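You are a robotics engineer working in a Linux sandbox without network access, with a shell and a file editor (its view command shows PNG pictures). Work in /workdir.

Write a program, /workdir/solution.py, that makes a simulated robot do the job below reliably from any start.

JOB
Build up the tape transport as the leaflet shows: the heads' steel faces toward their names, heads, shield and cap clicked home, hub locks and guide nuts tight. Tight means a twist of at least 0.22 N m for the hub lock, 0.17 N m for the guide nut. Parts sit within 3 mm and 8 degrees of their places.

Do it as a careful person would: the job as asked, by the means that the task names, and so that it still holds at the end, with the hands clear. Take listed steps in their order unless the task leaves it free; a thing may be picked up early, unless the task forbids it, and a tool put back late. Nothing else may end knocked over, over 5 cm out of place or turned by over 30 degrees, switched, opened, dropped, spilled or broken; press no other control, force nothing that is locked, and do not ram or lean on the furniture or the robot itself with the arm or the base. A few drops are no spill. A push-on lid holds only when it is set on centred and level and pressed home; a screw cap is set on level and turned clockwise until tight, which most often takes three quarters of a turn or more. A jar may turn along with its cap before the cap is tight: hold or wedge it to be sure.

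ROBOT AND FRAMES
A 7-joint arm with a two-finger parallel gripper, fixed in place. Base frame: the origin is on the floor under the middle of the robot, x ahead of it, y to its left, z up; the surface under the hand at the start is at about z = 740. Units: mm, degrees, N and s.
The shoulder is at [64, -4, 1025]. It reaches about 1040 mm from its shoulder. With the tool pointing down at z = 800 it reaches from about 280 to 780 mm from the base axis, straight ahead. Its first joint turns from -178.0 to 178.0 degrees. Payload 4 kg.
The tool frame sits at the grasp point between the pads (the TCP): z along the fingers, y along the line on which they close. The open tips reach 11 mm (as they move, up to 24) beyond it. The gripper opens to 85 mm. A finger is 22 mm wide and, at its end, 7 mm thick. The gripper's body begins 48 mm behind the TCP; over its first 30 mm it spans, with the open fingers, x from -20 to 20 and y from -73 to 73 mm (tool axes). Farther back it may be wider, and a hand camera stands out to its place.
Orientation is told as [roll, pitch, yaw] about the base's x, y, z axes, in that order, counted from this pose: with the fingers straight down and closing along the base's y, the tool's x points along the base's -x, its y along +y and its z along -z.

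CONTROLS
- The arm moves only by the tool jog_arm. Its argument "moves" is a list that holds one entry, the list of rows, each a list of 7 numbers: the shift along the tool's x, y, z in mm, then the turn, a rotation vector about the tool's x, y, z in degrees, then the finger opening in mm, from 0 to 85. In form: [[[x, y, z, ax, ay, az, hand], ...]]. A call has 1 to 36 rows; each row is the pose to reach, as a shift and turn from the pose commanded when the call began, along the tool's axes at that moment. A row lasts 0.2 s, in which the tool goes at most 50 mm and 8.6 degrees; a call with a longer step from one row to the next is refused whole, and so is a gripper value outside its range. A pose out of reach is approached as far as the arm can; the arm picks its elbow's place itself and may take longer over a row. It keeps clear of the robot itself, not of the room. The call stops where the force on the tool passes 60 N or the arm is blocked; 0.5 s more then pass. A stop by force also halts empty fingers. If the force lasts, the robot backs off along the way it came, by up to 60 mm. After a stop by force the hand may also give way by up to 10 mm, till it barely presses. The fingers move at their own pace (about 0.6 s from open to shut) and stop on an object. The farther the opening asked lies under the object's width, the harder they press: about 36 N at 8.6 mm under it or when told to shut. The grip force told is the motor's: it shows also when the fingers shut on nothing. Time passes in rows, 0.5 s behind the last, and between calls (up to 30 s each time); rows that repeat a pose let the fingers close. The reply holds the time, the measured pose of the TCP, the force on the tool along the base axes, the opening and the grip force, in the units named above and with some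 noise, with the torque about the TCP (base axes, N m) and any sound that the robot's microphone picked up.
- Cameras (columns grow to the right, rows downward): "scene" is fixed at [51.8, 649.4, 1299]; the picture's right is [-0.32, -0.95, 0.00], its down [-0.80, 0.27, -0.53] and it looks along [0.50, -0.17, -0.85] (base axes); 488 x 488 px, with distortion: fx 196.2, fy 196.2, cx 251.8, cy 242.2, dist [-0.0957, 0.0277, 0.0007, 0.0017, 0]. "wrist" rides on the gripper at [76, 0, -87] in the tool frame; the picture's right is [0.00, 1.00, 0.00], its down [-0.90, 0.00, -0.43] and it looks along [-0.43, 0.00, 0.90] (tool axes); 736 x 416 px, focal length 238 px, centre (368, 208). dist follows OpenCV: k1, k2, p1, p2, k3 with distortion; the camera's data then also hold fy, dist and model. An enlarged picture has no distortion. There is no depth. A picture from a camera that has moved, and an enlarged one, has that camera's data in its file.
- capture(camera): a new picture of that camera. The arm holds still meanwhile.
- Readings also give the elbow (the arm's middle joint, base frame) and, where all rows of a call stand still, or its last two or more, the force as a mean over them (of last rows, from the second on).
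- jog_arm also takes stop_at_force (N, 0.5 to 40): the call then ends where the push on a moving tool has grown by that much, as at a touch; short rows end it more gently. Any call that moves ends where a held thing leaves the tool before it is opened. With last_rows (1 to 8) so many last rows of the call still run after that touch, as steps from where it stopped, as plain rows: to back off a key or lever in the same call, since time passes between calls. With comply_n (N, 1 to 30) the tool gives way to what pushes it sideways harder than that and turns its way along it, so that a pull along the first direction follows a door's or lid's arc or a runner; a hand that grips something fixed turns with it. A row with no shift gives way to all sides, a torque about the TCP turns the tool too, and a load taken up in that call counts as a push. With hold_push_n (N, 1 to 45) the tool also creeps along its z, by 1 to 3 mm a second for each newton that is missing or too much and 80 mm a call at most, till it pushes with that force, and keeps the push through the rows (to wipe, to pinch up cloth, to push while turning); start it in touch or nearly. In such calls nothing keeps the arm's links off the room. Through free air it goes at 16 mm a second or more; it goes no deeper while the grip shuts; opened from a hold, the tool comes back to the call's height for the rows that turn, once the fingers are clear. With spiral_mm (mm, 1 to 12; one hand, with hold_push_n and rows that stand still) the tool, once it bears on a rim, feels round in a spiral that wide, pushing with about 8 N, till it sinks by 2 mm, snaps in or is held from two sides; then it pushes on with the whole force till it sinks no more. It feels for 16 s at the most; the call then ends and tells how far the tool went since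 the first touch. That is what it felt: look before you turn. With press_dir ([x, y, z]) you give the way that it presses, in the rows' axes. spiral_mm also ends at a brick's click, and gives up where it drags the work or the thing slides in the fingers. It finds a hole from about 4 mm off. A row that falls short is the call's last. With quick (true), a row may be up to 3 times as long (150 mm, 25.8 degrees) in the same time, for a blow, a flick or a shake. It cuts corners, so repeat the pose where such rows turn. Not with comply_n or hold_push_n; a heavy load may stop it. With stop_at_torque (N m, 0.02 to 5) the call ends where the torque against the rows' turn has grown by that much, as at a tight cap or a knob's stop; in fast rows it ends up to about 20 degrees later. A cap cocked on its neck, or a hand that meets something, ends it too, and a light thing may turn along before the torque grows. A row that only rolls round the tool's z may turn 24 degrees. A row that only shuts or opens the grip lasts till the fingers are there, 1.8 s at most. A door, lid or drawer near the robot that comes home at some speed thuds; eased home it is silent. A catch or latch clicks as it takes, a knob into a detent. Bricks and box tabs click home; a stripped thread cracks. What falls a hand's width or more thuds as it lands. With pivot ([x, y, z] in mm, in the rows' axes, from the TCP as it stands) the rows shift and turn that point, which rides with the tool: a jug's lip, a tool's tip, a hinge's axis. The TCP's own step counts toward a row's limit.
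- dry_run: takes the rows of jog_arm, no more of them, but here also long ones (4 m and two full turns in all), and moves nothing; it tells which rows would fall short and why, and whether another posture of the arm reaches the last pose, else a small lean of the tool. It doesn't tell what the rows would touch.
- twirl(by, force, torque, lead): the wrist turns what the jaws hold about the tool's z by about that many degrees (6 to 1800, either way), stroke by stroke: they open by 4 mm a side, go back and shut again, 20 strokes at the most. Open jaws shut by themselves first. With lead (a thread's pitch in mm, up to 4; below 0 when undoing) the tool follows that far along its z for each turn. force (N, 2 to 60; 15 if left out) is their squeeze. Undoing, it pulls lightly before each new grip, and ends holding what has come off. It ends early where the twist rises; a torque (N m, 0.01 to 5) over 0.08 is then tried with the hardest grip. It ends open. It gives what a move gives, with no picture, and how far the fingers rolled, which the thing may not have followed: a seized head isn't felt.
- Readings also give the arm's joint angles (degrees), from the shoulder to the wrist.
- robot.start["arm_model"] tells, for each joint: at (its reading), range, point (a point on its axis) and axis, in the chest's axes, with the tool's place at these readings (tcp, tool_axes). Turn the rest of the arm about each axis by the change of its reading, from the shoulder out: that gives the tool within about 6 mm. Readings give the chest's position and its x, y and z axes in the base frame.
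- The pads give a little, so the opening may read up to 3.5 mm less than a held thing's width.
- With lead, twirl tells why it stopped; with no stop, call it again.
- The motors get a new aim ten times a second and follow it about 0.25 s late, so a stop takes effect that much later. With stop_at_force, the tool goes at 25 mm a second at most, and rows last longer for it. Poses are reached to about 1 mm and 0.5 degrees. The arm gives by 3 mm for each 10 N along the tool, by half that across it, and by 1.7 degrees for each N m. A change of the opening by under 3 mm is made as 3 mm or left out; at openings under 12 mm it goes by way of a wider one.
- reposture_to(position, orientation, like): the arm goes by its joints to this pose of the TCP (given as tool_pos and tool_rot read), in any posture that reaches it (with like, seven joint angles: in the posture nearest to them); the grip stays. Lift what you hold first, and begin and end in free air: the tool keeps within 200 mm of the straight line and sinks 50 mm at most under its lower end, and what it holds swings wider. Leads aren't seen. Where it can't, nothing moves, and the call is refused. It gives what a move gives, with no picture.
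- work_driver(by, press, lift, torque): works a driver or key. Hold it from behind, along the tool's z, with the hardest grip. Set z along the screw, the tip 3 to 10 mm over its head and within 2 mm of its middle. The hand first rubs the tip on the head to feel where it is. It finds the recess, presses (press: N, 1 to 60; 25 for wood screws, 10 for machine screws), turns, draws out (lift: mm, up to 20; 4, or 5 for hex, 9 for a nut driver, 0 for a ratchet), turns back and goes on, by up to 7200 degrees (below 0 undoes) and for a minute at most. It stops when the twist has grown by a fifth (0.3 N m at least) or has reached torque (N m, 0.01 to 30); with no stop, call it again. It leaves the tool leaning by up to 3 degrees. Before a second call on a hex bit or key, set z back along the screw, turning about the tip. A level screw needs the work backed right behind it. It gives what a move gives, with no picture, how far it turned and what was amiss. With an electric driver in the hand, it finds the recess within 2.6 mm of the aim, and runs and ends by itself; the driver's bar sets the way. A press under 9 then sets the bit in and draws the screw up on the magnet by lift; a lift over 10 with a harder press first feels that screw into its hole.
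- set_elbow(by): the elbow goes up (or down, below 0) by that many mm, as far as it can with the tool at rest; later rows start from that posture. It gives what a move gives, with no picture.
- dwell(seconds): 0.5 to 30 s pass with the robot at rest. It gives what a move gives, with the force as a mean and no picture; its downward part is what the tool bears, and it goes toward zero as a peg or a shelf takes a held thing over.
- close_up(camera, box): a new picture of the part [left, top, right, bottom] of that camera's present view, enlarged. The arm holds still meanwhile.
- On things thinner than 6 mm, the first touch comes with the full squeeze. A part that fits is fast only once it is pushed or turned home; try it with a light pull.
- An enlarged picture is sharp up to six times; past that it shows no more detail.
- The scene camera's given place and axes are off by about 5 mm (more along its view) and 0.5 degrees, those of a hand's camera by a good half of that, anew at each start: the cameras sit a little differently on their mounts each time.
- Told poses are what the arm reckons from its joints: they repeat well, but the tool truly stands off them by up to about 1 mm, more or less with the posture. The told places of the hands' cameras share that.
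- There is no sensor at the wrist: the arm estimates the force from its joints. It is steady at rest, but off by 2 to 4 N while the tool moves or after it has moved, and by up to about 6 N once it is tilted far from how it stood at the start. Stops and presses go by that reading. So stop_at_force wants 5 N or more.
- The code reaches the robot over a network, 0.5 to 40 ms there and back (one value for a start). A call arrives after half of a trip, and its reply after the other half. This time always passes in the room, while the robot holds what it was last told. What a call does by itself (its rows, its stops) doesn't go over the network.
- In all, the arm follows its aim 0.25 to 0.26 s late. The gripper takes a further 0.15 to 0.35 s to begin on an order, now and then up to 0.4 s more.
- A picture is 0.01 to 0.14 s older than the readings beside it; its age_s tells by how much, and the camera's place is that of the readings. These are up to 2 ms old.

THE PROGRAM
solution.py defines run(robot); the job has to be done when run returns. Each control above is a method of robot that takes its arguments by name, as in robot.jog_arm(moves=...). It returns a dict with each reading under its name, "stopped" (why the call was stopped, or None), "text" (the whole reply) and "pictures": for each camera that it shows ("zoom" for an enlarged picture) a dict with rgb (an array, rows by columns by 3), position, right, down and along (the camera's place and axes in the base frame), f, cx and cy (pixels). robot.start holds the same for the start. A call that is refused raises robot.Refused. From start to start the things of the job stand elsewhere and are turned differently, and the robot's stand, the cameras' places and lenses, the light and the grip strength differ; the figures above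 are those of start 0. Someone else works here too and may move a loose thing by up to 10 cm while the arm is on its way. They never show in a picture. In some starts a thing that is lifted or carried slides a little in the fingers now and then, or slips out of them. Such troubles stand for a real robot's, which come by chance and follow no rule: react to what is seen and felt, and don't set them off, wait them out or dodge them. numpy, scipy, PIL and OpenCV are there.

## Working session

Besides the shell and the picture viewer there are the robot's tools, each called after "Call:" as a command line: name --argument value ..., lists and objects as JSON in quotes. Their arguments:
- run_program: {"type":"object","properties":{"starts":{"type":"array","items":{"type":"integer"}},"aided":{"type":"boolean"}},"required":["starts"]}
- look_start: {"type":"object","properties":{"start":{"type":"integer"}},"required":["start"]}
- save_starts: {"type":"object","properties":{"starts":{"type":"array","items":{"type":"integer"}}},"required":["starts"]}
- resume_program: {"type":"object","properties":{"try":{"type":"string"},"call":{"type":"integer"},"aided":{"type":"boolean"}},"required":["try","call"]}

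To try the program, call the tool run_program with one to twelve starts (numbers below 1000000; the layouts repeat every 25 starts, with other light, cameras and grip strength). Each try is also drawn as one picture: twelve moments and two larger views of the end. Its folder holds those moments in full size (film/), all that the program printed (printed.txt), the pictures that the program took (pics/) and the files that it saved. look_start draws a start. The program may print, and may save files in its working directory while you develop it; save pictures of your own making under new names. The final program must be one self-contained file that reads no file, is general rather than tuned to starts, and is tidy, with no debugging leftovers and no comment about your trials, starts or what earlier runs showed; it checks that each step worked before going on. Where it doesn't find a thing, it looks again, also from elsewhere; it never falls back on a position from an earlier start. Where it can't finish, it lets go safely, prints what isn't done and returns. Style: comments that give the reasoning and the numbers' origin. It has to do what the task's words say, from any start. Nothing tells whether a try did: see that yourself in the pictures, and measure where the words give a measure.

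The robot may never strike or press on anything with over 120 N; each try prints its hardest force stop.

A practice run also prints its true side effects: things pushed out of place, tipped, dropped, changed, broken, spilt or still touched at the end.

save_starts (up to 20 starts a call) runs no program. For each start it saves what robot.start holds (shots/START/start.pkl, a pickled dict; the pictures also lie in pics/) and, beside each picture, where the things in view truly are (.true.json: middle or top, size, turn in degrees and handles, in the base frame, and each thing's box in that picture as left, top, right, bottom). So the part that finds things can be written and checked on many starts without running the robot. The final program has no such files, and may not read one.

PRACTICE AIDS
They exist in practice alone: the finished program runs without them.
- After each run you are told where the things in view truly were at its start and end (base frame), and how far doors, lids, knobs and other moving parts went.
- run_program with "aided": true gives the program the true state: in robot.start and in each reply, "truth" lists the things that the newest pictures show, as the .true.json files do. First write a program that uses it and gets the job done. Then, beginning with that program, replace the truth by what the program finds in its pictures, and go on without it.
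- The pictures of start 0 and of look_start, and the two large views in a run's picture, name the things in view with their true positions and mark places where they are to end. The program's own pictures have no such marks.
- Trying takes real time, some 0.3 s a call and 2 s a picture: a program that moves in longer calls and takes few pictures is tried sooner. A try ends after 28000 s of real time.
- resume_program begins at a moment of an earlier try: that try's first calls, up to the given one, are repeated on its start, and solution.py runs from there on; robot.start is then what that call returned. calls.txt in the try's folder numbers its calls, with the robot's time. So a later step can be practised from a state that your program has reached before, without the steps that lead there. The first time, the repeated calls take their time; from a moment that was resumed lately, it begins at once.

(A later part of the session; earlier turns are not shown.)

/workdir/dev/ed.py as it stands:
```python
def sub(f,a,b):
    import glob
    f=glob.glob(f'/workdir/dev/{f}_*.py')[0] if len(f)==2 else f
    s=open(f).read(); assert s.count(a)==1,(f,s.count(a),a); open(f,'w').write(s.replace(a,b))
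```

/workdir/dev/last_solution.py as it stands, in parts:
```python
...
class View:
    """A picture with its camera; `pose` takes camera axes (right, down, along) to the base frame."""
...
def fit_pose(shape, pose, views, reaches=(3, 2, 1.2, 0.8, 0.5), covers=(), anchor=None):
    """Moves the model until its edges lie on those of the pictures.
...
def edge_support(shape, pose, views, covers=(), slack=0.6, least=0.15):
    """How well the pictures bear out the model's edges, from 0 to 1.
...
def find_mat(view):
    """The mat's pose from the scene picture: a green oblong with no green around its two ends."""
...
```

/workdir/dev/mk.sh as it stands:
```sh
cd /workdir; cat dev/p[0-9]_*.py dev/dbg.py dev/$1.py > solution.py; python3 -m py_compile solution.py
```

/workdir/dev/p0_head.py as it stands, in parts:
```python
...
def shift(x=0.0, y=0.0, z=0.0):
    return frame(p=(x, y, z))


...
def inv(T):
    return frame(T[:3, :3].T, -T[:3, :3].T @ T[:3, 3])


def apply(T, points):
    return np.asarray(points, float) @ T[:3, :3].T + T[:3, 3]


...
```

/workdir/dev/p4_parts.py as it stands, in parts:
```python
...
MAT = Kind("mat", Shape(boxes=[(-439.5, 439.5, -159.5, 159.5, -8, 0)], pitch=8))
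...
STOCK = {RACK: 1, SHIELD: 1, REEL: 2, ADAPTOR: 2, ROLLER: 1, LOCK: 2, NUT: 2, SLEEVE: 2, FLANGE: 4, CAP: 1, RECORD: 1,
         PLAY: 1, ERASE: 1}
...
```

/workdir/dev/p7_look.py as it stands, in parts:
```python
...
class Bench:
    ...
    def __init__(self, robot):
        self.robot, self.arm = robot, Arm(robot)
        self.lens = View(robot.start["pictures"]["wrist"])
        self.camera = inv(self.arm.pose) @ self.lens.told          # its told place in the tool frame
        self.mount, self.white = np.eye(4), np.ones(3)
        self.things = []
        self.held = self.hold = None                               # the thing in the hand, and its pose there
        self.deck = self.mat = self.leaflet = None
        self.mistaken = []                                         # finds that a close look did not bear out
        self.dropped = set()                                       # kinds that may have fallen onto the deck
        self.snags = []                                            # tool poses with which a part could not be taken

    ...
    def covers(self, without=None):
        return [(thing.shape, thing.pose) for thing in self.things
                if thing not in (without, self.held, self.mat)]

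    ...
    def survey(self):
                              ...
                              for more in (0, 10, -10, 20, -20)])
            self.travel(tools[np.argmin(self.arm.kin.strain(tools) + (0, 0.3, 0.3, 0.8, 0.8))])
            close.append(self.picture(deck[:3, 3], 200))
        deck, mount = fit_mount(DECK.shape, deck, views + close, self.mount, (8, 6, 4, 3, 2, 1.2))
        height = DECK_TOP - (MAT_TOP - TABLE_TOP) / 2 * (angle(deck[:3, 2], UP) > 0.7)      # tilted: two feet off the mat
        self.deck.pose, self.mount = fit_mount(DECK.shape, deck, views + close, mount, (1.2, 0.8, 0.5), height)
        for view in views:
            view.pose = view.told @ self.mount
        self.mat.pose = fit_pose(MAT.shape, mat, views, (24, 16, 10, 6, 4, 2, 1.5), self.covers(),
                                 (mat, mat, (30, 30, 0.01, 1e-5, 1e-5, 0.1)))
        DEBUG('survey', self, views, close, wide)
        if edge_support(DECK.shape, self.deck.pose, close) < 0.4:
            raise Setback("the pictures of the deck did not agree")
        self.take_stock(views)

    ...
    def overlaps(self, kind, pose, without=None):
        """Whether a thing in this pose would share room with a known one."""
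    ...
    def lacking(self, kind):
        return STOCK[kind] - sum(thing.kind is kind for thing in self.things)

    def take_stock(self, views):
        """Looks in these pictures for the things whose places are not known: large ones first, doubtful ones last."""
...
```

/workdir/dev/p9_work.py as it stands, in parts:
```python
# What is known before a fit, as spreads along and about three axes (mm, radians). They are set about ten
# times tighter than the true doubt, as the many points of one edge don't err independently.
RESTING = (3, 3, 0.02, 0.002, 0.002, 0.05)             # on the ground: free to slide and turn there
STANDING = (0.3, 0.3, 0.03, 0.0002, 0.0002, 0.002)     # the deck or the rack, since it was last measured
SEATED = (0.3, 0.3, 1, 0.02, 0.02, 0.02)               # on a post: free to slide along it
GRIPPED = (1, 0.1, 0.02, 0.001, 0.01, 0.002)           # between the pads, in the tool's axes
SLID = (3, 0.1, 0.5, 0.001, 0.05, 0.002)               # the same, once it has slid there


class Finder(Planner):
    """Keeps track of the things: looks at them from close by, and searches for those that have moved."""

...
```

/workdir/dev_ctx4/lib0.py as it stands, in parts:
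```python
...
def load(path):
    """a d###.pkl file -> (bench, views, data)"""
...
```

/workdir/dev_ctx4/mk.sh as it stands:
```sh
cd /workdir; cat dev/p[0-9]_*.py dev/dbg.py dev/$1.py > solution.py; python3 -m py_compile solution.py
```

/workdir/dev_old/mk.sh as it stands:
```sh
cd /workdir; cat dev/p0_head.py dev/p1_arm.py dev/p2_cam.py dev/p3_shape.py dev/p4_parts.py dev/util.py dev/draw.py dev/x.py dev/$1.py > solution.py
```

```bash
cd /workdir; python3 - <<'E'
exec(open('dev/ed.py').read())
sub('p7','''        self.mat.pose = fit_pose(MAT.shape, mat, views, (24, 16, 10, 6, 4, 2, 1.5), self.covers(),
                                 (mat, mat, (30, 30, 0.01, 1e-5, 1e-5, 0.1)))
''','''        # The scene picture leaves the mat up to 25 mm off, and other things' edges run beside its own.
        mats = [fit_pose(MAT.shape, mat @ shift(x, y), views, (14, 9, 5, 3, 1.5), self.covers(), (mat, mat, LEVEL))
                for x, y in itertools.product(range(-24, 25, 12), repeat=2)]
        self.mat.pose = max(mats, key=lambda pose: edge_support(MAT.shape, pose, views, self.covers(), slack=1.5))
''')
sub('p9','''# What is known before a fit, as spreads along and about three axes (mm, radians). They are set about ten
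# times tighter than the true doubt, as the many points of one edge don't err independently.
RESTING = (3, 3, 0.02, 0.002, 0.002, 0.05)             # on the ground: free to slide and turn there
STANDING = (0.3, 0.3, 0.03, 0.0002, 0.0002, 0.002)     # the deck or the rack, since it was last measured
SEATED = (0.3, 0.3, 1, 0.02, 0.02, 0.02)               # on a post: free to slide along it
GRIPPED = (1, 0.1, 0.02, 0.001, 0.01, 0.002)           # between the pads, in the tool's axes
SLID = (3, 0.1, 0.5, 0.001, 0.05, 0.002)               # the same, once it has slid there


''','')
s=open('dev/p7_look.py').read()
s='''# What is known before a fit, as spreads along and about three axes (mm, radians). They are set about ten
# times tighter than the true doubt, as the many points of one edge don't err independently.
LEVEL = (30, 30, 0.01, 1e-5, 1e-5, 0.1)                # the mat: anywhere, but flat on the table
RESTING = (3, 3, 0.02, 0.002, 0.002, 0.05)             # on the ground: free to slide and turn there
STANDING = (0.3, 0.3, 0.03, 0.0002, 0.0002, 0.002)     # the deck or the rack, since it was last measured
SEATED = (0.3, 0.3, 1, 0.02, 0.02, 0.02)               # on a post: free to slide along it
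GRIPPED = (1, 0.1, 0.02, 0.001, 0.01, 0.002)           # between the pads, in the tool's axes
SLID = (3, 0.1, 0.5, 0.001, 0.05, 0.002)               # the same, once it has slid there


'''+s
open('dev/p7_look.py','w').write(s)
E
cat > /tmp/a.py <<'E'
exec(open('/workdir/dev/lib0.py').read())
b,V,D=load('/workdir/runs/040_start4/d001_survey.pkl')
mat=find_mat(View(b.robot.start['pictures']['scene']))
mats = [fit_pose(MAT.shape, mat @ shift(x, y), V, (14, 9, 5, 3, 1.5), b.covers(), (mat, mat, LEVEL)) for x, y in itertools.product(range(-24, 25, 12), repeat=2)]
sc=np.array([edge_support(MAT.shape,p,V,b.covers(),slack=1.5) for p in mats]); print(sc.reshape(5,5)); b.mat.pose=mats[sc.argmax()]
def DEBUG(tag,*a):
    if tag=='cand':
        k,(s,p)=a; print(k.name,f'{s:.2f}',apply(inv(b.mat.pose),apply(p,k.shape.middle)),p[2,:3],b.overlaps(k,p))
t0=time.time(); b.take_stock(V); print(time.time()-t0)
print({k.name:b.lacking(k) for k in STOCK if b.lacking(k)})
E
python3 /tmp/a.py; cat dev/s.py; cat dev/p0_head.py dev/p1_arm.py
```

```text
[[0.29 0.29 0.07 0.07 0.06]
 [0.55 0.55 0.19 0.18 0.12]
 [0.55 0.55 0.19 0.18 0.12]
 [0.55 0.55 0.2  0.18 0.12]
 [0.29 0.29 0.08 0.06 0.05]]
rack 0.77 [-299.15 -110.58    5.74] [-0.01  0.12  0.99] False
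shield 0.70 [ 294.01 -116.55    1.15] [0.09 0.14 0.99] False
reel table 0.72 [254.23  99.82  10.9 ] [-0.01 -0.    1.  ] False
reel table 0.69 [-254.51   99.41   11.19] [0. 0. 1.] False
hub adaptor 0.54 [428.03 180.22  11.97] [-0.1  -0.11  0.99] False
hub adaptor 0.53 [-401.38   95.44   14.97] [-0.01 -0.01  1.  ] False
pinch roller 0.78 [393.06  66.2    8.97] [ 0. -0.  1.] False
hub lock 0.70 [-443.86  -27.25    6.03] [ 0.33 -0.33  0.88] False
hub lock 0.58 [285.73 -28.88  10.08] [ 0.05 -0.04  1.  ] False
guide nut 0.74 [375.53  14.35   7.87] [-0.04 -0.13  0.99] False
guide nut 0.68 [-308.39   15.27    8.42] [-0.08 -0.06  0.99] False
guide sleeve 0.87 [405.46 -72.25  10.06] [ 0.   -0.13  0.99] False
guide sleeve 0.91 [-386.53  -47.99   10.09] [-0.08  0.06  1.  ] False
guide flange 0.73 [-263.94  -73.21    5.68] [-0.02 -0.02  1.  ] False
guide flange 0.66 [-231.24  -13.34    5.42] [-0.01 -0.02  1.  ] False
guide flange 0.72 [478.32 -15.69  -3.5 ] [-0.02  0.04  1.  ] False
guide flange 0.52 [ 316.11 -168.28    2.42] [0.25 0.19 0.95] False
guide flange 0.24 [ 412.9  -150.37   18.89] [0.67 0.69 0.26] False
guide flange 0.22 [-402.88   -1.04   23.62] [ 0.    1.   -0.05] False
guide flange 0.13 [-444.55  193.35    7.91] [ 0.28 -0.92  0.28] False
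guide flange 0.24 [454.23 268.05   7.9 ] [-0.33 -0.9   0.28] False
guide flange 0.31 [   9.73 -198.1     8.2 ] [0.65 0.68 0.34] False
cap 0.69 [ 406.01 -139.55    8.7 ] [ 0.05 -0.01  1.  ] False
record head 0.39 [ -24.34 -177.93    6.  ] [0.1  0.34 0.94] False
record head 0.38 [ -28.8  -176.09    4.25] [ 0.99 -0.14 -0.07] False
record head 0.32 [ -22.08 -192.59    6.26] [-0.07 -0.9   0.44] False
record head 0.37 [ -28.21 -176.06    4.51] [ 0.99 -0.12 -0.01] False
record head 0.23 [ -20.25 -167.16   10.69] [-0.21 -0.31  0.93] False
record head 0.24 [ -14.85 -183.62    1.64] [-0.28 -0.23  0.93] False
play head 0.44 [-293.16 -142.63   12.22] [ 1.   -0.03  0.05] False
play head 0.11 [ 294.67 -145.02    8.71] [-0.32  0.27  0.91] False
play head 0.28 [-392.35   -6.48    7.59] [ 0.03 -0.99 -0.12] False
play head 0.33 [-298.59 -145.24    4.08] [ 1.   -0.02  0.  ] False
play head 0.23 [-454.92  206.29    7.11] [-0.35  0.    0.94] False
play head 0.09 [ 327.72 -144.58   14.22] [-0.02  0.29  0.96] False
erase head 0.42 [-391.13   -6.67   18.29] [ 0.05 -1.   -0.01] False
erase head 0.33 [ -24.16 -177.48    4.75] [-0.08 -0.89  0.46] False
erase head 0.11 [ 312.03 -167.45    4.25] [-0.19  0.2   0.96] False
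erase head 0.10 [ 318.8  -167.57    2.4 ] [-0.1   0.57  0.82] False
erase head 0.11 [  -3.26 -204.74    7.33] [-0.34 -0.35  0.87] False
erase head 0.43 [-391.19   -6.72   18.02] [ 0.05 -1.   -0.01] False
26.5427725315094
{}
# s.py [n] : compact summary of the last n runs (or a folder)
import sys,glob,re
a=sys.argv[1] if len(sys.argv)>1 else '1'
ds=sorted(glob.glob('/workdir/runs/*'))[-int(a):] if len(a)<3 else glob.glob(f'/workdir/runs/{a}*')
def nums(s): return [float(x) for x in re.findall(r'-?\d+\.?\d*(?:e-?\d+)?',s)]
for d in ds:
    out=[]; cur=''
    for l in open(d+'/log.txt'):
        l=l.rstrip(); w=l.split(); n=nums(l)
        if not w: continue
        pic=(re.findall(r'd(\d\d\d)_',l) or [''])[0]
        if w[0]=='deck': cur+=f'deck {n[:6]} mount {n[6:12]} {n[12]}'
        elif 'inspect' in w[:4]:
            if cur: out.append(cur)
            mv=sum(x*x for x in n[7:10])**.5
            cur=f"{pic} {''.join(x[:3] for x in l.split(' inspect')[0].split())} i{n[1]:.2f}"+(f'/{n[2]:.2f}' if n[2]>.5*n[1] else '')+(f' MV{mv:.0f}' if mv>4 else '')+(f' up{n[12]:.2f}' if abs(n[12])<.97 else '')
        elif w[0]=='plan': cur+=(f' L{w[3]}' if w[3]!='0/0' else '')+('' if w[7]=='deck' else ' >'+w[7])
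        elif w[0]=='last': cur+=f' l{w[1]}'.replace('0.','.') if n[0]<.55 or n[1]<.55 else ''
        elif w[0]=='hold': cur+=f' h{n[0]:.2f}'.replace('0.','.')+(f'({n[1]:.1f},{n[5]:.1f})' if abs(n[1])>1.2 or abs(n[5])>1.5 else '')
        elif w[0]=='locate': cur+=f' loc{n[0]:.2f}({max(abs(n[1]),abs(n[2])):.1f},{n[6]:.1f})' if n[0]<.5 or max(abs(n[1]),abs(n[2]))>.9 or abs(n[6])>.3 else ''
        elif w[0]=='put': cur+=f' p{n[0]:.1f}'+('S' if 'first touch' in l else '')
        elif w[0]=='push': cur+='*' if 'True' in l else '.'
        elif w[0]=='pushed': cur+=f' PUSHED{n[0]:.1f}{w[-1][0]}'
        elif w[0]=='screw': cur+=' s'+re.findall(r'rolled: (-?\d+)',l)[0]+('T' if 'rose' in l else '')
        elif w[0]=='verify': cur+=f' v{n[0]:.2f}'.replace('0.','.')+(f'({n[1]:.1f},{n[2]:.1f},{n[3]:.1f})' if max(map(abs,n[1:4]))>1.1 else '')
        elif w[0]=='DONE': cur+=' ok'; last=l
        elif w[0]=='grip': gf=n[-1]
        elif w[0]=='review':
            if n[0]<.3: cur+=f' gone({w[1][:3]}{w[2][:3]})'
        elif w[0] in("close","down","stage"): pass
        elif w[0]=="JOINTS": cur+=" J" if n[12]<10 else ""
        else: out+=[cur,'   '+re.sub(' +',' ',l)[:210]]; cur='  '
    out.append(cur)
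    print(d[-11:],'grip',gf,re.findall(r't=\d+',last),re.findall(r'\d\d:\d\d:\d\d',last)); print('\n'.join(x for x in out if x.strip()))
"""Builds up the tape transport with one arm and its wrist camera."""
import functools
import itertools
import math
import re

import cv2
import numpy as np
from scipy import sparse
from scipy.spatial.transform import Rotation

X, Y, UP = np.eye(3)
FLIP = np.diag([-1.0, 1.0, -1.0])        # tool axes at roll = pitch = yaw = 0


def unit(v):
    v = np.asarray(v, float)
    return v / np.maximum(np.linalg.norm(v, axis=-1, keepdims=True), 1e-12)


def turn(axis, degrees):
    return Rotation.from_rotvec(unit(axis) * math.radians(degrees)).as_matrix()


def swing(a, b):
    """The shortest rotation that takes direction a to direction b."""
    axis = np.cross(a, b)
    if np.linalg.norm(axis) < 1e-9:
        axis = np.cross(a, np.eye(3)[np.argmin(np.abs(a))])
    return turn(axis, angle(a, b))


def angle(a, b):
    return math.degrees(math.acos(np.clip(unit(a) @ unit(b), -1, 1)))


def heading(degrees):
    return np.array([math.cos(math.radians(degrees)), math.sin(math.radians(degrees)), 0.0])


def frame(R=np.eye(3), p=(0, 0, 0)):
    """A pose, or an array of poses, from rotations and places."""
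    T = np.zeros(np.broadcast_shapes(np.shape(R)[:-2], np.shape(p)[:-1]) + (4, 4))
    T[..., :3, :3], T[..., :3, 3], T[..., 3, 3] = R, p, 1
    return T


def shift(x=0.0, y=0.0, z=0.0):
    return frame(p=(x, y, z))


def along(axis, distance, T):
    return frame(p=distance * axis) @ T


def inv(T):
    return frame(T[:3, :3].T, -T[:3, :3].T @ T[:3, 3])


def apply(T, points):
    return np.asarray(points, float) @ T[:3, :3].T + T[:3, 3]


def twist(v):
    """A small motion: three shifts in mm, then a rotation vector in radians."""
    return frame(Rotation.from_rotvec(v[3:]).as_matrix(), v[:3])


def apart(A, B):
    """Distance (mm) and angle (degrees) between two poses."""
    cos = (np.trace(A[:3, :3].T @ B[:3, :3]) - 1) / 2
    return np.linalg.norm(A[:3, 3] - B[:3, 3]), math.degrees(math.acos(np.clip(cos, -1, 1)))


class Setback(Exception):
    """A step did not go as planned; the hand is made free and the step is begun again."""

    def __init__(self, reason, place=None):
        super().__init__(reason)
        self.place = place        # where a new look may clear the matter up


def spins(axis, degrees):
    return Rotation.from_rotvec(np.outer(np.radians(degrees), axis)).as_matrix()


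class Kinematics:
    """The arm with its elbow up, as a ball shoulder, a hinge and a ball wrist: right to about 1 cm."""

    def __init__(self, start):
        model = start["arm_model"]
        points = np.array(model["point"]) + start["chest position"]
        tcp = np.array(model["tcp"]) + start["chest position"]
        self.shoulder = np.array([points[0, 0], points[0, 1], points[1, 2]])
        self.upper = np.linalg.norm(points[3] - points[1])
        self.fore = np.linalg.norm(points[5] - points[3])
        self.hand = np.linalg.norm(tcp - points[5])

    def wrist(self, T):
        """The wrist's middle, counted from the shoulder."""
        return T[..., :3, 3] - self.hand * T[..., :3, 2] - self.shoulder

    def spare(self, T):
        return self.upper + self.fore - np.linalg.norm(self.wrist(T), axis=-1)

    def joints(self, T):
        """Joint angles for tool poses (n, 4, 4). Joint 6 keeps its sign: a wrist that goes through straight may flip."""
        x, y, z = self.wrist(T).T
        a, b, d = self.upper, self.fore, np.sqrt(x * x + y * y + z * z)
        q1 = np.degrees(np.arctan2(y, x))
        q2 = np.degrees(np.arctan2(np.hypot(x, y), z) - np.arccos(np.clip((a * a + d * d - b * b) / (2 * a * d), -1, 1)))
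        q4 = np.degrees(np.arccos(np.clip((d * d - a * a - b * b) / (2 * a * b), -1, 1)))
        W = (spins(UP, q1) @ spins(Y, q2 + q4)).transpose(0, 2, 1) @ T[:, :3, :3] * (-1, -1, 1)
        q5 = -np.arctan2(W[:, 1, 2], W[:, 0, 2])
        q6 = np.arccos(np.clip(W[:, 2, 2], -1, 1))
        q7 = -np.arctan2(W[:, 2, 1], -W[:, 2, 0])
        return np.c_[q1, q2, 0 * q1, q4, np.degrees(np.c_[q5, q6, q7])]

    def poses(self, q):
        upper = spins(UP, q[:, 0]) @ spins(Y, q[:, 1])
        fore = upper @ spins(Y, q[:, 3])
        R = fore @ spins(UP, -q[:, 4]) @ spins(Y, q[:, 5]) @ spins(UP, -q[:, 6]) * (-1, -1, 1)
        return frame(R, self.shoulder + self.upper * upper[:, :, 2] + self.fore * fore[:, :, 2] + self.hand * R[:, :, 2])

    def strain(self, T):
        """A cost for each pose that grows toward the joints' ends, full stretch and a straight wrist."""
        q = np.abs(self.joints(T))
        reach = np.hypot(*self.wrist(T)[:, :2].T)
        shares = np.c_[(60 - self.spare(T)) / 48, (260 - reach) / 80, (q[:, 3] - 125) / 15, (q[:, 4] - 80) / 50,
                       (q[:, 5] - 95) / 17, (38 - q[:, 5]) / 20, (q[:, 6] - 100) / 62].clip(0)
        return np.where(shares.max(1) > 1, np.inf, (shares ** 2).sum(1) + (q[:, 6] / 300) ** 2)


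def line(A, B, step=40.0):
    """Poses from A to B in rows of at most `step` mm and 7 degrees."""
    gap, turned = apart(A, B)
    n = math.ceil(max(gap / step, turned / 7, 1e-6))
    share = np.arange(1, n + 1)[:, None] / n
    spin = Rotation.from_matrix(A[:3, :3].T @ B[:3, :3]).as_rotvec()
    return list(frame(A[:3, :3] @ Rotation.from_rotvec(share * spin).as_matrix(), A[:3, 3] + share * (B - A)[:3, 3]))


def paced(path):
    """Rows along a finely sampled path, with a gentle start and stop."""
    length = np.cumsum([0] + [max(np.divide(apart(A, B), (43, 7.6))) for A, B in zip(path, path[1:])])
    n = math.ceil(length[-1] + 1.9)
    speed = np.minimum(1, 0.35 * np.minimum(np.arange(1, n + 1), np.arange(n, 0, -1)))
    marks = np.cumsum(speed) / speed.sum() * length[-1]
    return [path[i] for i in np.searchsorted(length, marks[:-1])] + [path[-1]]


class Arm:
    """Sends the tool through poses, which are 4 x 4 frames in the base frame.

    Rows count from the pose last commanded (`aim`), which friction in the joints leaves some
    tenths of a millimetre from the measured one (`pose`).
    """

    def __init__(self, robot):
        self.robot = robot
        self.kin = Kinematics(robot.start)
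        self.opening, self.clicked = 85.0, False
        self.note(robot.start)

    def note(self, reply, aim=None):
        self.reply, self.width = reply, reply["grip_width"]
        R = Rotation.from_euler("xyz", reply["tool_rot"], degrees=True).as_matrix() @ FLIP
        self.pose = frame(R, reply["tool_pos"])
        self.clicked |= bool(re.search("heard.*snap", reply["text"]))
        self.aim = self.pose if aim is None or reply["stopped"] or "out of reach" in reply["text"] else aim
        return reply

    def follow(self, path, opening=None, **options):
        """Runs the rows; tells whether all of them ran."""
        self.opening = self.opening if opening is None else min(opening, 85.0)
        for poses in np.split(np.array(path), range(36, len(path), 36)):
            steps = inv(self.aim) @ poses
            rows = np.c_[steps[:, :3, 3], Rotation.from_matrix(steps[:, :3, :3]).as_rotvec(degrees=True),
                         np.full(len(steps), self.opening)]
            self.note(self.robot.jog_arm(moves=[rows.tolist()], **options), poses[-1])
            if self.aim is self.pose:
                return False
        return True

    def move(self, T, step=40.0, opening=None, **options):
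        return self.follow(line(self.aim, T, step), opening, **options)

    def grip(self, opening):
        self.follow([self.aim], opening)

    def push(self, way, force):
        """Pushes on until something clicks, or with that force; then takes the load off again."""
        for _ in range(6):
            more = force + way @ self.reply["force"]
            if self.clicked or more < 3 or not self.move(along(way, 7, self.aim), 0.8, stop_at_force=min(max(more, 7), 40)):
                break
            DEBUG('push', self)
        self.move(self.pose)

    def feel(self, way, force):
        """Feels round for the hole, and pushes into it."""
        self.note(self.robot.jog_arm(moves=[[[0, 0, 0, 0, 0, 0, self.opening]] * 4], hold_push_n=force, spiral_mm=4,
                                     press_dir=(way @ self.aim[:3, :3]).tolist()))

    def raised(self, T, rise):
        """A pose lifted, and drawn in where that would take it out of reach."""
        T = shift(z=rise) @ T
        return frame(p=-unit(self.kin.wrist(T) * (1, 1, 0)) * max(0, 15 - self.kin.spare(T))) @ T if rise else T

    def route(self, T, rise, drop):
        """Up, over by the joints' shortest way, which rolls the wrist the right way round, and down."""
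        A, B = self.raised(self.aim, rise), self.raised(T, drop)
        qa, qb = self.kin.joints(np.array([A, B]))
        over = self.kin.poses(np.linspace(qa, qb, math.ceil(np.abs(qb - qa).sum() * 3) + 2))
        return [self.aim, *line(self.aim, A, 2)], list(over[1:-1]), [B, *line(B, T, 2)]

    def lift_elbow(self):
        """Rolling the tool swings the elbow aside bit by bit; this brings it back to the top."""
        if abs(self.reply["joint angles"][2]) > 32:
            aim = self.aim
            self.note(self.robot.set_elbow(by=300))
            self.move(aim)

    def untangle(self):
        """Goes back to the posture of the start by short stages: first the wrist up high, then its own joints."""
        DEBUG('untangle', self.reply["joint angles"], self.kin.joints(self.pose[None])[0])
        self.move(self.raised(self.aim, max(900 - self.aim[2, 3], 1)))
        now = np.r_[self.kin.joints(self.pose[None])[0, :4], self.reply["joint angles"][4:]]
        usual = np.r_[now[0], 24, 0, 79, 0, 77, 0]
        high = np.r_[usual[:4], now[4:]]
        stages = np.vstack([np.linspace(now, high, 3)[1:], np.linspace(high, usual, 5)[1:]])
        for q, T in zip(stages, self.kin.poses(stages)):
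            rpy = Rotation.from_matrix(T[:3, :3] @ FLIP).as_euler("xyz", degrees=True)
            self.note(self.robot.reposture_to(position=T[:3, 3].tolist(), orientation=rpy.tolist(), like=q.tolist()))
            DEBUG('stage', q, self.reply["joint angles"], self.pose[:3, 3])
```

```bash
cd /workdir; sh dev/mk.sh e9
```

```text
(no output)
```

Call:
run_program --starts '[4]'

```text
start 4: the program ran to its end; ended at 1926 s after 684 calls; force stops 0; side effects: none; picture: runs/041_start4/film.png
truly, at the start (base frame, mm): transport deck middle [495.0, 340.0, 794.0], turned -45.0 degrees; reel table middle [382.0, 587.0, 758.0], turned -45.0 degrees; hub adaptor middle [274.0, 687.0, 763.0], turned 154.0 degrees; guide flange middle [318.0, 491.0, 752.0], turned 140.0 degrees; guide flange middle [252.0, 472.0, 752.0], turned -161.0 degrees; guide sleeve middle [184.0, 576.0, 756.0], turned 21.0 degrees; reel table middle [742.0, 226.0, 758.0], turned -45.0 degrees; hub adaptor middle [922.0, 160.0, 760.0], turned -9.0 degrees; guide flange middle [596.0, -8.0, 749.0], turned -128.0 degrees; guide flange middle [819.0, -14.0, 744.0], turned 146.0 degrees; guide sleeve middle [728.0, -2.0, 756.0], turned -30.0 degrees; pinch roller middle [817.0, 104.0, 756.0], turned -118.0 degrees; hub lock middle [157.0, 631.0, 755.0], turned 20.0 degrees; guide nut middle [284.0, 566.0, 754.0], turned -63.0 degrees; hub lock middle [673.0, 113.0, 756.0], turned 8.0 degrees; guide nut middle [768.0, 81.0, 754.0], turned -125.0 degrees
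truly, at the end (base frame, mm): transport deck middle [495.0, 340.0, 794.0], turned -45.0 degrees; reel table middle [471.0, 457.0, 801.0], turned -60.0 degrees; hub adaptor middle [472.0, 457.0, 812.0], turned 112.0 degrees; guide flange middle [355.0, 409.0, 796.0], turned 156.0 degrees; guide flange middle [355.0, 409.0, 820.0], turned -146.0 degrees; reel table middle [613.0, 316.0, 801.0], turned -30.0 degrees; hub adaptor middle [613.0, 315.0, 812.0], turned 57.0 degrees; guide flange middle [565.0, 200.0, 796.0], turned -77.0 degrees; guide flange middle [565.0, 200.0, 820.0], turned 160.0 degrees; guide sleeve middle [565.0, 200.0, 808.0], turned -16.0 degrees; pinch roller middle [487.0, 215.0, 801.0], turned -42.0 degrees; hub lock middle [471.0, 457.0, 835.0], turned -90.0 degrees; guide nut middle [355.0, 409.0, 830.0], turned -100.0 degrees; hub lock middle [613.0, 316.0, 835.0], turned 16.0 degrees; guide nut middle [565.0, 200.0, 830.0], turned -128.0 degrees; head shield middle [467.0, 326.0, 828.0], turned -45.0 degrees
Setback: the hand was stopped on its way
Setback: the hand was stopped on its way
Setback: the guide nut is not where it was
All parts are fitted.
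```

```bash
cd /workdir; python3 dev/s.py 1 | grep -v "search; lacking" | head -70
```

```text
/041_start4 grip 34.7 ['t=1924'] ['10:25:05']
deck [494.4, 338.64, 788.26, -0.1, 0.04, -45.01] mount [-0.67, -2.41, -5.65, -0.33, 0.11, -0.05] 0.65 ok
002 reetab i0.74 h.70 p-0.3 v.78 ok
007 reetab i0.73 L7/7 h.72 p-0.1 v.75 ok
012 hubada i0.64 L8/7 l.49/.56
   SETBACK the hand was stopped on its way t=203 call=89 F=[ 0.1 -0.1 -1.3] w=40.7 stopped in row 5: the held thing left the tool; the commanded pose is now t [312.5 658. 890.6]
015 hubada i0.64 L8/7 l.45/.52 h.77 p-0.1 v.76 ok
020 hubada i0.57 L30/37 l.54/.71 h.79 loc0.72(1.3,0.1) p0.2 v.72 ok
025 hubloc i0.74 up0.88 L13/15 h.66 loc0.45(1.2,-0.1) p11.5 p3.5 v.75(0.0,-0.3,3.4) s900 s192T v.80 ok
032 hubloc i0.76 h.64 p3.8 p3.8 v.78(-0.2,-0.4,3.1) s900 s192T v.81 ok
039 erahea i0.60/0.55 MV9 up0.00
040 erahea i0.57/0.40 MV9 up-0.00 L30/60 h.78(-0.4,-1.6) loc0.57(1.5,0.1) p3.9 p3.5.. p-2.1 v.58(0.3,0.5,2.3)... PUSHED-0.8T ok
046 rechea i0.48/0.42 up-0.00
047 rechea i0.49/0.40 up0.00
048 rechea i0.52/0.40 up0.00 L7/8 >mat h.59(2.0,1.4) p1.7 p1.7
051 rechea i0.65/0.47 up0.00 L45/45 h.75(-0.6,-1.8) p4.3 p2.5* p-1.4 v.76 ok
056 plahea i0.54/0.38 up0.00 >mat h.72(-0.2,2.1) p0.6
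059 plahea i0.54/0.45 up-0.00
060 plahea i0.58/0.36 up-0.00 L60/30 h.65(0.2,-3.5) p5.6 p4.3* p0.4 v.71 ok
065 shi i0.73 MV11 h.64 p0.1.* p-2.2 v.80 ok
070 guifla i0.71 h.68 p42.5 p0.2 v.75 ok
075 guifla i0.75 up0.94 L12/8
   SETBACK the hand was stopped on its way t=1112 call=434 F=[-1.9 1.1 -0.5] w=23.2 stopped in row 9: the held thing left the tool; the commanded pose is now t [564.2 185.5 901.8] heard: thud
078 guifla i0.73 h.71(0.1,-1.7) p-0.5 v.77 ok
083 guisle i0.73/0.38 h.64 p0.3 v.65 ok
088 guisle i0.84 h.67(-0.1,1.9) p-0.2 v.70 ok
093 guifla i0.71 h.74 p-0.1 v.78 ok
098 guifla i0.59 L7/7 h.74 p-0.1 v.80 ok
103 guinut i0.65/0.39 h.70 p6.1 p6.1 v.80(0.1,0.2,6.0) s930 s900 s321T v.77 ok
110 guinut i0.02 MV26 up0.04
   SETBACK the guide nut is not where it was t=1583 call=595 F=[ 2.2 1.7 -0.7] w=85.1 [747.2 75. 837.9]
112 guinut i0.65 h.72 p6.3 p6.3 v.77(-0.8,0.1,6.5) s910 s900 s373T v.81 ok
119 pinrol i0.76 L15/15 h.68 p0.3 v.81 ok
124 cap i0.68 h.61(-1.5,-1.8) p0.6* p-0.3 v.78(-0.1,-0.3,1.6) ok
```

View /workdir/runs/041_start4/film.png

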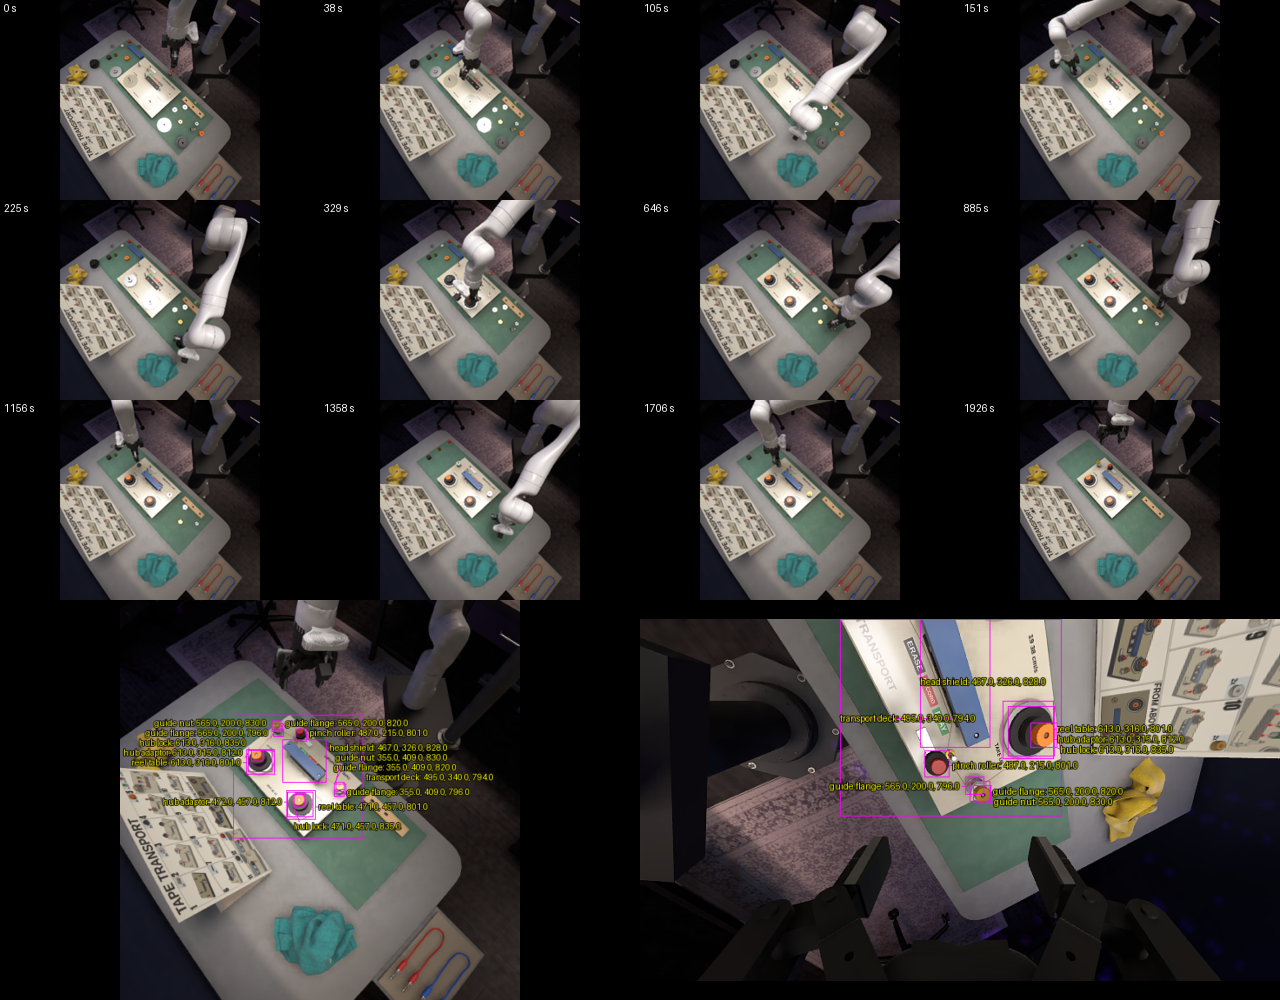

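```bash
cd /workdir; grep -n -A14 "d012_" runs/041_start4/log.txt | cut -c1-260; grep -n -A12 "d075_" runs/041_start4/log.txt | cut -c1-260;  grep -n -A16 "d040_" runs/041_start4/log.txt | cut -c1-260; cat runs/041_start4/printed.txt
```

```text
27:hub adaptor inspect 2 0.64 rival 0.00 (was 0.54) [274.14 686.28 748.17] moved [-0.83 -0.35 -0.04] up [0.01 0.   1.  ] d012_inspect t=189 call=82 F=[ 1.   0.  -1.1] w=85.1 
28-  plan c=0.4 lean 8/7 t=50 open=65 to deck hold [ -2.61   0.    32.12   0.   172.5    0.  ]
29-  last 0.49/0.56 [0.05 0.16 0.  ] d013_last
30-  down [-0.3   0.46  0.61 -0.13  0.12 -0.04] t=198 call=86 F=[ 1.7  0.1 -0.9] w=65.4 
31-  grip 50 t=200 call=87 F=[ 0.9  1.  -1.4] w=48.6  33.8
32-SETBACK the hand was stopped on its way t=203 call=89 F=[ 0.1 -0.1 -1.3] w=40.7 stopped in row 5: the held thing left the tool; the commanded pose is now t [312.5 658.  890.6] 
33-  review guide nut 0.75 0.71 [-0.09 -0.02  0.2 ]
34-  search; lacking {} d014_search
35-hub adaptor inspect 2 0.64 rival 0.14 (was 0.55) [272.88 684.89 748.18] moved [ 0.23 -0.   -0.02] up [ 0.01 -0.    1.  ] d015_inspect t=219 call=98 F=[-0.3 -1.3 -1.6] w=85.1 
36-  plan c=0.4 lean 8/7 t=50 open=65 to deck hold [ -2.61   0.    32.12   0.   172.5    0.  ]
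37-  last 0.45/0.52 [-0.    0.29  0.01] d016_last
38-  down [-0.04 -0.18  0.06  0.26  0.   -0.16] t=228 call=102 F=[ 1.1  0.6 -0.5] w=65.4 
39-  grip 50 t=230 call=103 F=[ 0.1 -0.2  0. ] w=49.8  33.5
40-  hold 0.77 [-0.23  0.11 -0.01] [0.01 1.15 0.  ] d017_hold t=234 call=106 F=[-2.6 -1.  -2.9] w=49.8 
41-  locate 0.55 [ 0.36  0.03  0.01 -0.   -0.    0.03] d018_locate
196:guide flange inspect 2 0.75 rival 0.00 (was 0.51) [595.55  -7.33 745.46] moved [-0.09  0.2   0.02] up [0.23 0.24 0.94] d075_inspect t=1096 call=427 F=[0.9 0.  0. ] w=85.1 
197-  plan c=1.5 lean 12/8 t=32 open=47 to deck hold [   7.52    0.     24.76   -0.   -172.5    -0.  ]
198-  last 0.79/0.79 [-0.31  0.01 -0.  ] d076_last
199-  down [ 0.04  0.08 -0.2   0.02  0.03  0.04] t=1107 call=431 F=[-1.  -0.8  1.2] w=47.1 
200-  grip 32 t=1108 call=432 F=[-1.1 -0.5  1.1] w=31.2  34.4
201-SETBACK the hand was stopped on its way t=1112 call=434 F=[-1.9  1.1 -0.5] w=23.2 stopped in row 9: the held thing left the tool; the commanded pose is now t [564.2 185.5 901.8] heard: thud
202-  search; lacking {} d077_search
203-guide flange inspect 2 0.73 rival 0.33 (was 0.75) [586.42 137.63 748.24] moved [ 0.19  0.94 -2.84] up [0. 0. 1.] d078_inspect t=1128 call=443 F=[-0.2  2.4 -0.6] w=85.1 
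204-  plan c=0.9 lean 0/0 t=32 open=47 to deck hold [  0.    0.   24.8   0.  180.    0. ]
205-  last 0.74/0.73 [ 0.06  0.22 -0.  ] d079_last
206-  down [-0.45 -0.48 -0.67 -0.14 -0.23  0.18] t=1136 call=447 F=[-0.5  0.5  0.4] w=47.1 
207-  grip 32 t=1138 call=448 F=[-1.1 -0.4  0. ] w=31.9  34.4
208-  hold 0.71 [0.14 0.06 0.  ] [-0.   -1.67  0.  ] d080_hold t=1142 call=451 F=[-1.   0.4 -2.3] w=31.9 
96:erase head inspect 4 0.57 rival 0.40 (was 0.43) [201.14 606.94 757.92] moved [-1.49  1.92 -8.17] up [ 1. -0. -0.] d040_inspect t=648 call=222 F=[0.7 0.5 0.3] w=85.1 
97-  plan c=10.4 lean 30/60 t=24 open=39 to deck hold [-16.53   1.    29.92   0.   120.     0.  ]
98-  last 0.81/0.79 [-0.53  0.07 -0.  ] d041_last
99-  down [-0.49 -0.66  0.13 -0.17 -0.29 -0.23] t=667 call=226 F=[ 0.5  0.1 -0.4] w=39.5 
100-  grip 24 t=669 call=227 F=[-0.5 -0.4  0.2] w=23.6  34.2
101-  JOINTS [ 14.75  59.2    0.    71.8  -48.42  90.08 139.26] [-6.6, 69.3, -48.0, 70.7, -11.4, 75.3, 114.4] (np.float64(1.0723901637716975), 0.04176387782060057)
102-  hold 0.78 [-0.42 -0.16  0.  ] [-0.02 -1.55 -0.05] d042_hold t=679 call=232 F=[1.2 0.3 1.1] w=23.6 
103-  locate 0.57 [ 1.49 -0.19 -0.06  0.01 -0.03  0.09] d043_locate
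104-  close [-0.02 -0.06 -0.57] [-0.   -0.03 -0.04]
105-  put left 3.9 [-0.21 -0.14  3.93] t=684 call=235 F=[-0.1  0.1  1.1] w=23.6 stopped in row 10: the force on the tool changed by as much as was asked; t 
106-  put left 3.5 [-0.01 -0.24  3.53] t=685 call=236 F=[-0.9 -2.3  9. ] w=23.6  
107-  push [-0.81  0.48 -9.93] [0.6, -2.4, 18.9] False 23.6
108-  push [ -2.21   1.47 -13.83] [-1.2, -5.2, 26.1] False 23.6
109-  put left -2.1 [ 2.09 -1.94 -2.07] t=693 call=240 F=[ 3.8 -0.7  2.3] w=23.6  
110-  verify 0.58 [ 0.33  0.45  2.31 -1.34  6.28 -0.65] [0.58 0.53 0.39 0.33] d044_verify
111-  locate 0.63 [-0.7  -0.22 -0.02  0.01  0.01 -0.06] d045_locate
112-  down [-0.27 -0.25  0.15  0.02  0.37  0.01] t=715 call=252 F=[-1.2 -0.6  0.2] w=12.5 
Setback: the hand was stopped on its way
Setback: the hand was stopped on its way
Setback: the guide nut is not where it was
All parts are fitted.
```

```bash
cd /workdir
sh dev/mk.sh e10
```

```text
(no output)
```

Call:
run_program --starts '[5,6,7]'

```text
start 5: the program ran to its end; ended at 1262 s after 645 calls; force stops 0; side effects: none; picture: runs/042_start5/film.png
truly, at the start (base frame, mm): transport deck middle [452.0, 344.0, 791.0], turned -128.0 degrees; reel table middle [346.0, 552.0, 758.0], turned -45.0 degrees; hub adaptor middle [266.0, 650.0, 763.0], turned -58.0 degrees; guide flange middle [304.0, 464.0, 752.0], turned 148.0 degrees; guide flange middle [216.0, 507.0, 752.0], turned -84.0 degrees; guide sleeve middle [207.0, 438.0, 756.0], turned 127.0 degrees; reel table middle [707.0, 191.0, 758.0], turned -45.0 degrees; hub adaptor middle [790.0, 108.0, 763.0], turned -45.0 degrees; guide flange middle [754.0, 294.0, 744.0], turned -138.0 degrees; guide flange middle [723.0, 52.0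, 752.0], turned 6.0 degrees; guide sleeve middle [901.0, 136.0, 748.0], turned -120.0 degrees; pinch roller middle [757.0, -77.0, 748.0], turned -37.0 degrees; hub lock middle [177.0, 614.0, 756.0], turned -107.0 degrees; guide nut middle [108.0, 581.0, 753.0], turned -64.0 degrees; hub lock middle [822.0, -37.0, 748.0], turned -84.0 degrees; guide nut middle [665.0, 29.0, 754.0], turned -45.0 degrees
truly, at the end (base frame, mm): transport deck middle [453.0, 344.0, 791.0], turned -128.0 degrees; reel table middle [567.0, 384.0, 796.0], turned -68.0 degrees; hub adaptor middle [445.0, 226.0, 811.0], turned -97.0 degrees; guide flange middle [504.0, 491.0, 790.0], turned 141.0 degrees; guide flange middle [323.0, 257.0, 796.0], turned -107.0 degrees; guide sleeve middle [504.0, 492.0, 802.0], turned 133.0 degrees; reel table middle [444.0, 225.0, 800.0], turned -24.0 degrees; hub adaptor middle [567.0, 384.0, 807.0], turned -23.0 degrees; guide flange middle [504.0, 493.0, 814.0], turned -115.0 degrees; guide flange middle [323.0, 258.0, 820.0], turned 58.0 degrees; pinch roller middle [329.0, 336.0, 800.0], turned -45.0 degrees; hub lock middle [567.0, 384.0, 833.0], turned -144.0 degrees; guide nut middle [504.0, 493.0, 830.0], turned -145.0 degrees; hub lock middle [445.0, 225.0, 838.0], turned 0.0 degrees; guide nut middle [324.0, 258.0, 837.0], turned -9.0 degrees; black erase head middle [461.0, 405.0, 799.0], turned -128.0 degrees
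Setback: the reel table has moved
Setback: the reel table is not where it was
All parts are fitted.

start 6: the program ran to its end; ended at 2120 s after 924 calls; force stops 0; side effects: none; picture: runs/042_start6/film.png
truly, at the start (base frame, mm): transport deck middle [495.0, 269.0, 794.0], turned -45.0 degrees; reel table middle [382.0, 516.0, 758.0], turned -45.0 degrees; hub adaptor middle [300.0, 630.0, 763.0], turned 83.0 degrees; guide flange middle [334.0, 440.0, 752.0], turned -45.0 degrees; guide flange middle [284.0, 489.0, 752.0], turned -45.0 degrees; guide sleeve middle [268.0, 424.0, 756.0], turned -45.0 degrees; reel table middle [742.0, 156.0, 758.0], turned -45.0 degrees; hub adaptor middle [889.0, 42.0, 763.0], turned -42.0 degrees; guide flange middle [520.0, -3.0, 749.0], turned -52.0 degrees; guide flange middle [864.0, 181.0, 744.0], turned -180.0 degrees; guide sleeve middle [824.0, -51.0, 750.0], turned 52.0 degrees; pinch roller middle [749.0, 22.0, 756.0], turned 37.0 degrees; hub lock middle [203.0, 545.0, 756.0], turned 132.0 degrees; guide nut middle [161.0, 567.0, 752.0], turned 49.0 degrees; hub lock middle [798.0, -133.0, 748.0], turned 20.0 degrees; guide nut middle [703.0, 65.0, 754.0], turned -142.0 degrees
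truly, at the end (base frame, mm): transport deck middle [495.0, 269.0, 794.0], turned -45.0 degrees; reel table middle [471.0, 386.0, 801.0], turned -60.0 degrees; hub adaptor middle [471.0, 386.0, 812.0], turned 53.0 degrees; guide flange middle [355.0, 339.0, 820.0], turned -60.0 degrees; reel table middle [612.0, 245.0, 801.0], turned -44.0 degrees; hub adaptor middle [612.0, 245.0, 812.0], turned -72.0 degrees; guide flange middle [564.0, 129.0, 796.0], turned -65.0 degrees; guide flange middle [565.0, 129.0, 820.0], turned 120.0 degrees; guide sleeve middle [565.0, 129.0, 808.0], turned -167.0 degrees; pinch roller middle [486.0, 145.0, 801.0], turned 52.0 degrees; hub lock middle [471.0, 386.0, 839.0], turned 101.0 degrees; guide nut middle [355.0, 338.0, 836.0], turned -74.0 degrees; hub lock middle [613.0, 245.0, 839.0], turned 51.0 degrees; guide nut middle [564.0, 129.0, 836.0], turned -127.0 degrees; head shield middle [467.0, 255.0, 828.0], turned -45.0 degrees; roller cap middle [487.0, 145.0, 816.0], turned -157.0 degrees
Setback: the erase head is not on its seat
Setback: the erase head is not where it was
Setback: the erase head is not where it was
Setback: the erase head is not where it was
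Setback: the erase head is not where it was
Setback: the fingers met something
Setback: the fingers met something
All parts are fitted.

start 7: the program ran to its end; ended at 1205 s after 612 calls; force stops 0; side effects: none; picture: runs/042_start7/film.png
truly, at the start (base frame, mm): transport deck middle [424.0, 410.0, 794.0], turned -45.0 degrees; reel table middle [311.0, 658.0, 758.0], turned -45.0 degrees; hub adaptor middle [225.0, 770.0, 763.0], turned 6.0 degrees; guide flange middle [108.0, 764.0, 744.0], turned -126.0 degrees; guide flange middle [213.0, 631.0, 752.0], turned -45.0 degrees; guide sleeve middle [180.0, 559.0, 756.0], turned -87.0 degrees; reel table middle [672.0, 297.0, 758.0], turned -45.0 degrees; hub adaptor middle [839.0, 218.0, 762.0], turned -143.0 degrees; guide flange middle [757.0, 374.0, 744.0], turned 67.0 degrees; guide flange middle [743.0, 236.0, 752.0], turned -135.0 degrees; guide sleeve middle [784.0, 109.0, 748.0], turned -108.0 degrees; pinch roller middle [747.0, 33.0, 748.0], turned -80.0 degrees; hub lock middle [189.0, 677.0, 756.0], turned 138.0 degrees; guide nut middle [126.0, 658.0, 754.0], turned -20.0 degrees; hub lock middle [694.0, 168.0, 756.0], turned 104.0 degrees; guide nut middle [671.0, 57.0, 754.0], turned -156.0 degrees
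truly, at the end (base frame, mm): transport deck middle [425.0, 411.0, 794.0], turned -45.0 degrees; reel table middle [400.0, 528.0, 801.0], turned -60.0 degrees; hub adaptor middle [400.0, 528.0, 812.0], turned -25.0 degrees; guide flange middle [285.0, 480.0, 820.0], turned -112.0 degrees; guide flange middle [285.0, 480.0, 796.0], turned -60.0 degrees; guide sleeve middle [285.0, 480.0, 808.0], turned -102.0 degrees; reel table middle [541.0, 387.0, 801.0], turned -30.0 degrees; hub adaptor middle [541.0, 387.0, 812.0], turned -175.0 degrees; guide flange middle [494.0, 271.0, 820.0], turned 21.0 degrees; guide flange middle [494.0, 271.0, 796.0], turned -135.0 degrees; pinch roller middle [416.0, 286.0, 801.0], turned -35.0 degrees; hub lock middle [400.0, 528.0, 839.0], turned 124.0 degrees; guide nut middle [284.0, 480.0, 836.0], turned -49.0 degrees; hub lock middle [542.0, 387.0, 839.0], turned 134.0 degrees; guide nut middle [494.0, 271.0, 836.0], turned -125.0 degrees; green play head middle [425.0, 366.0, 804.0], turned -45.0 degrees
Setback: the hand was stopped on its way
Setback: the fingers met something
All parts are fitted.
```

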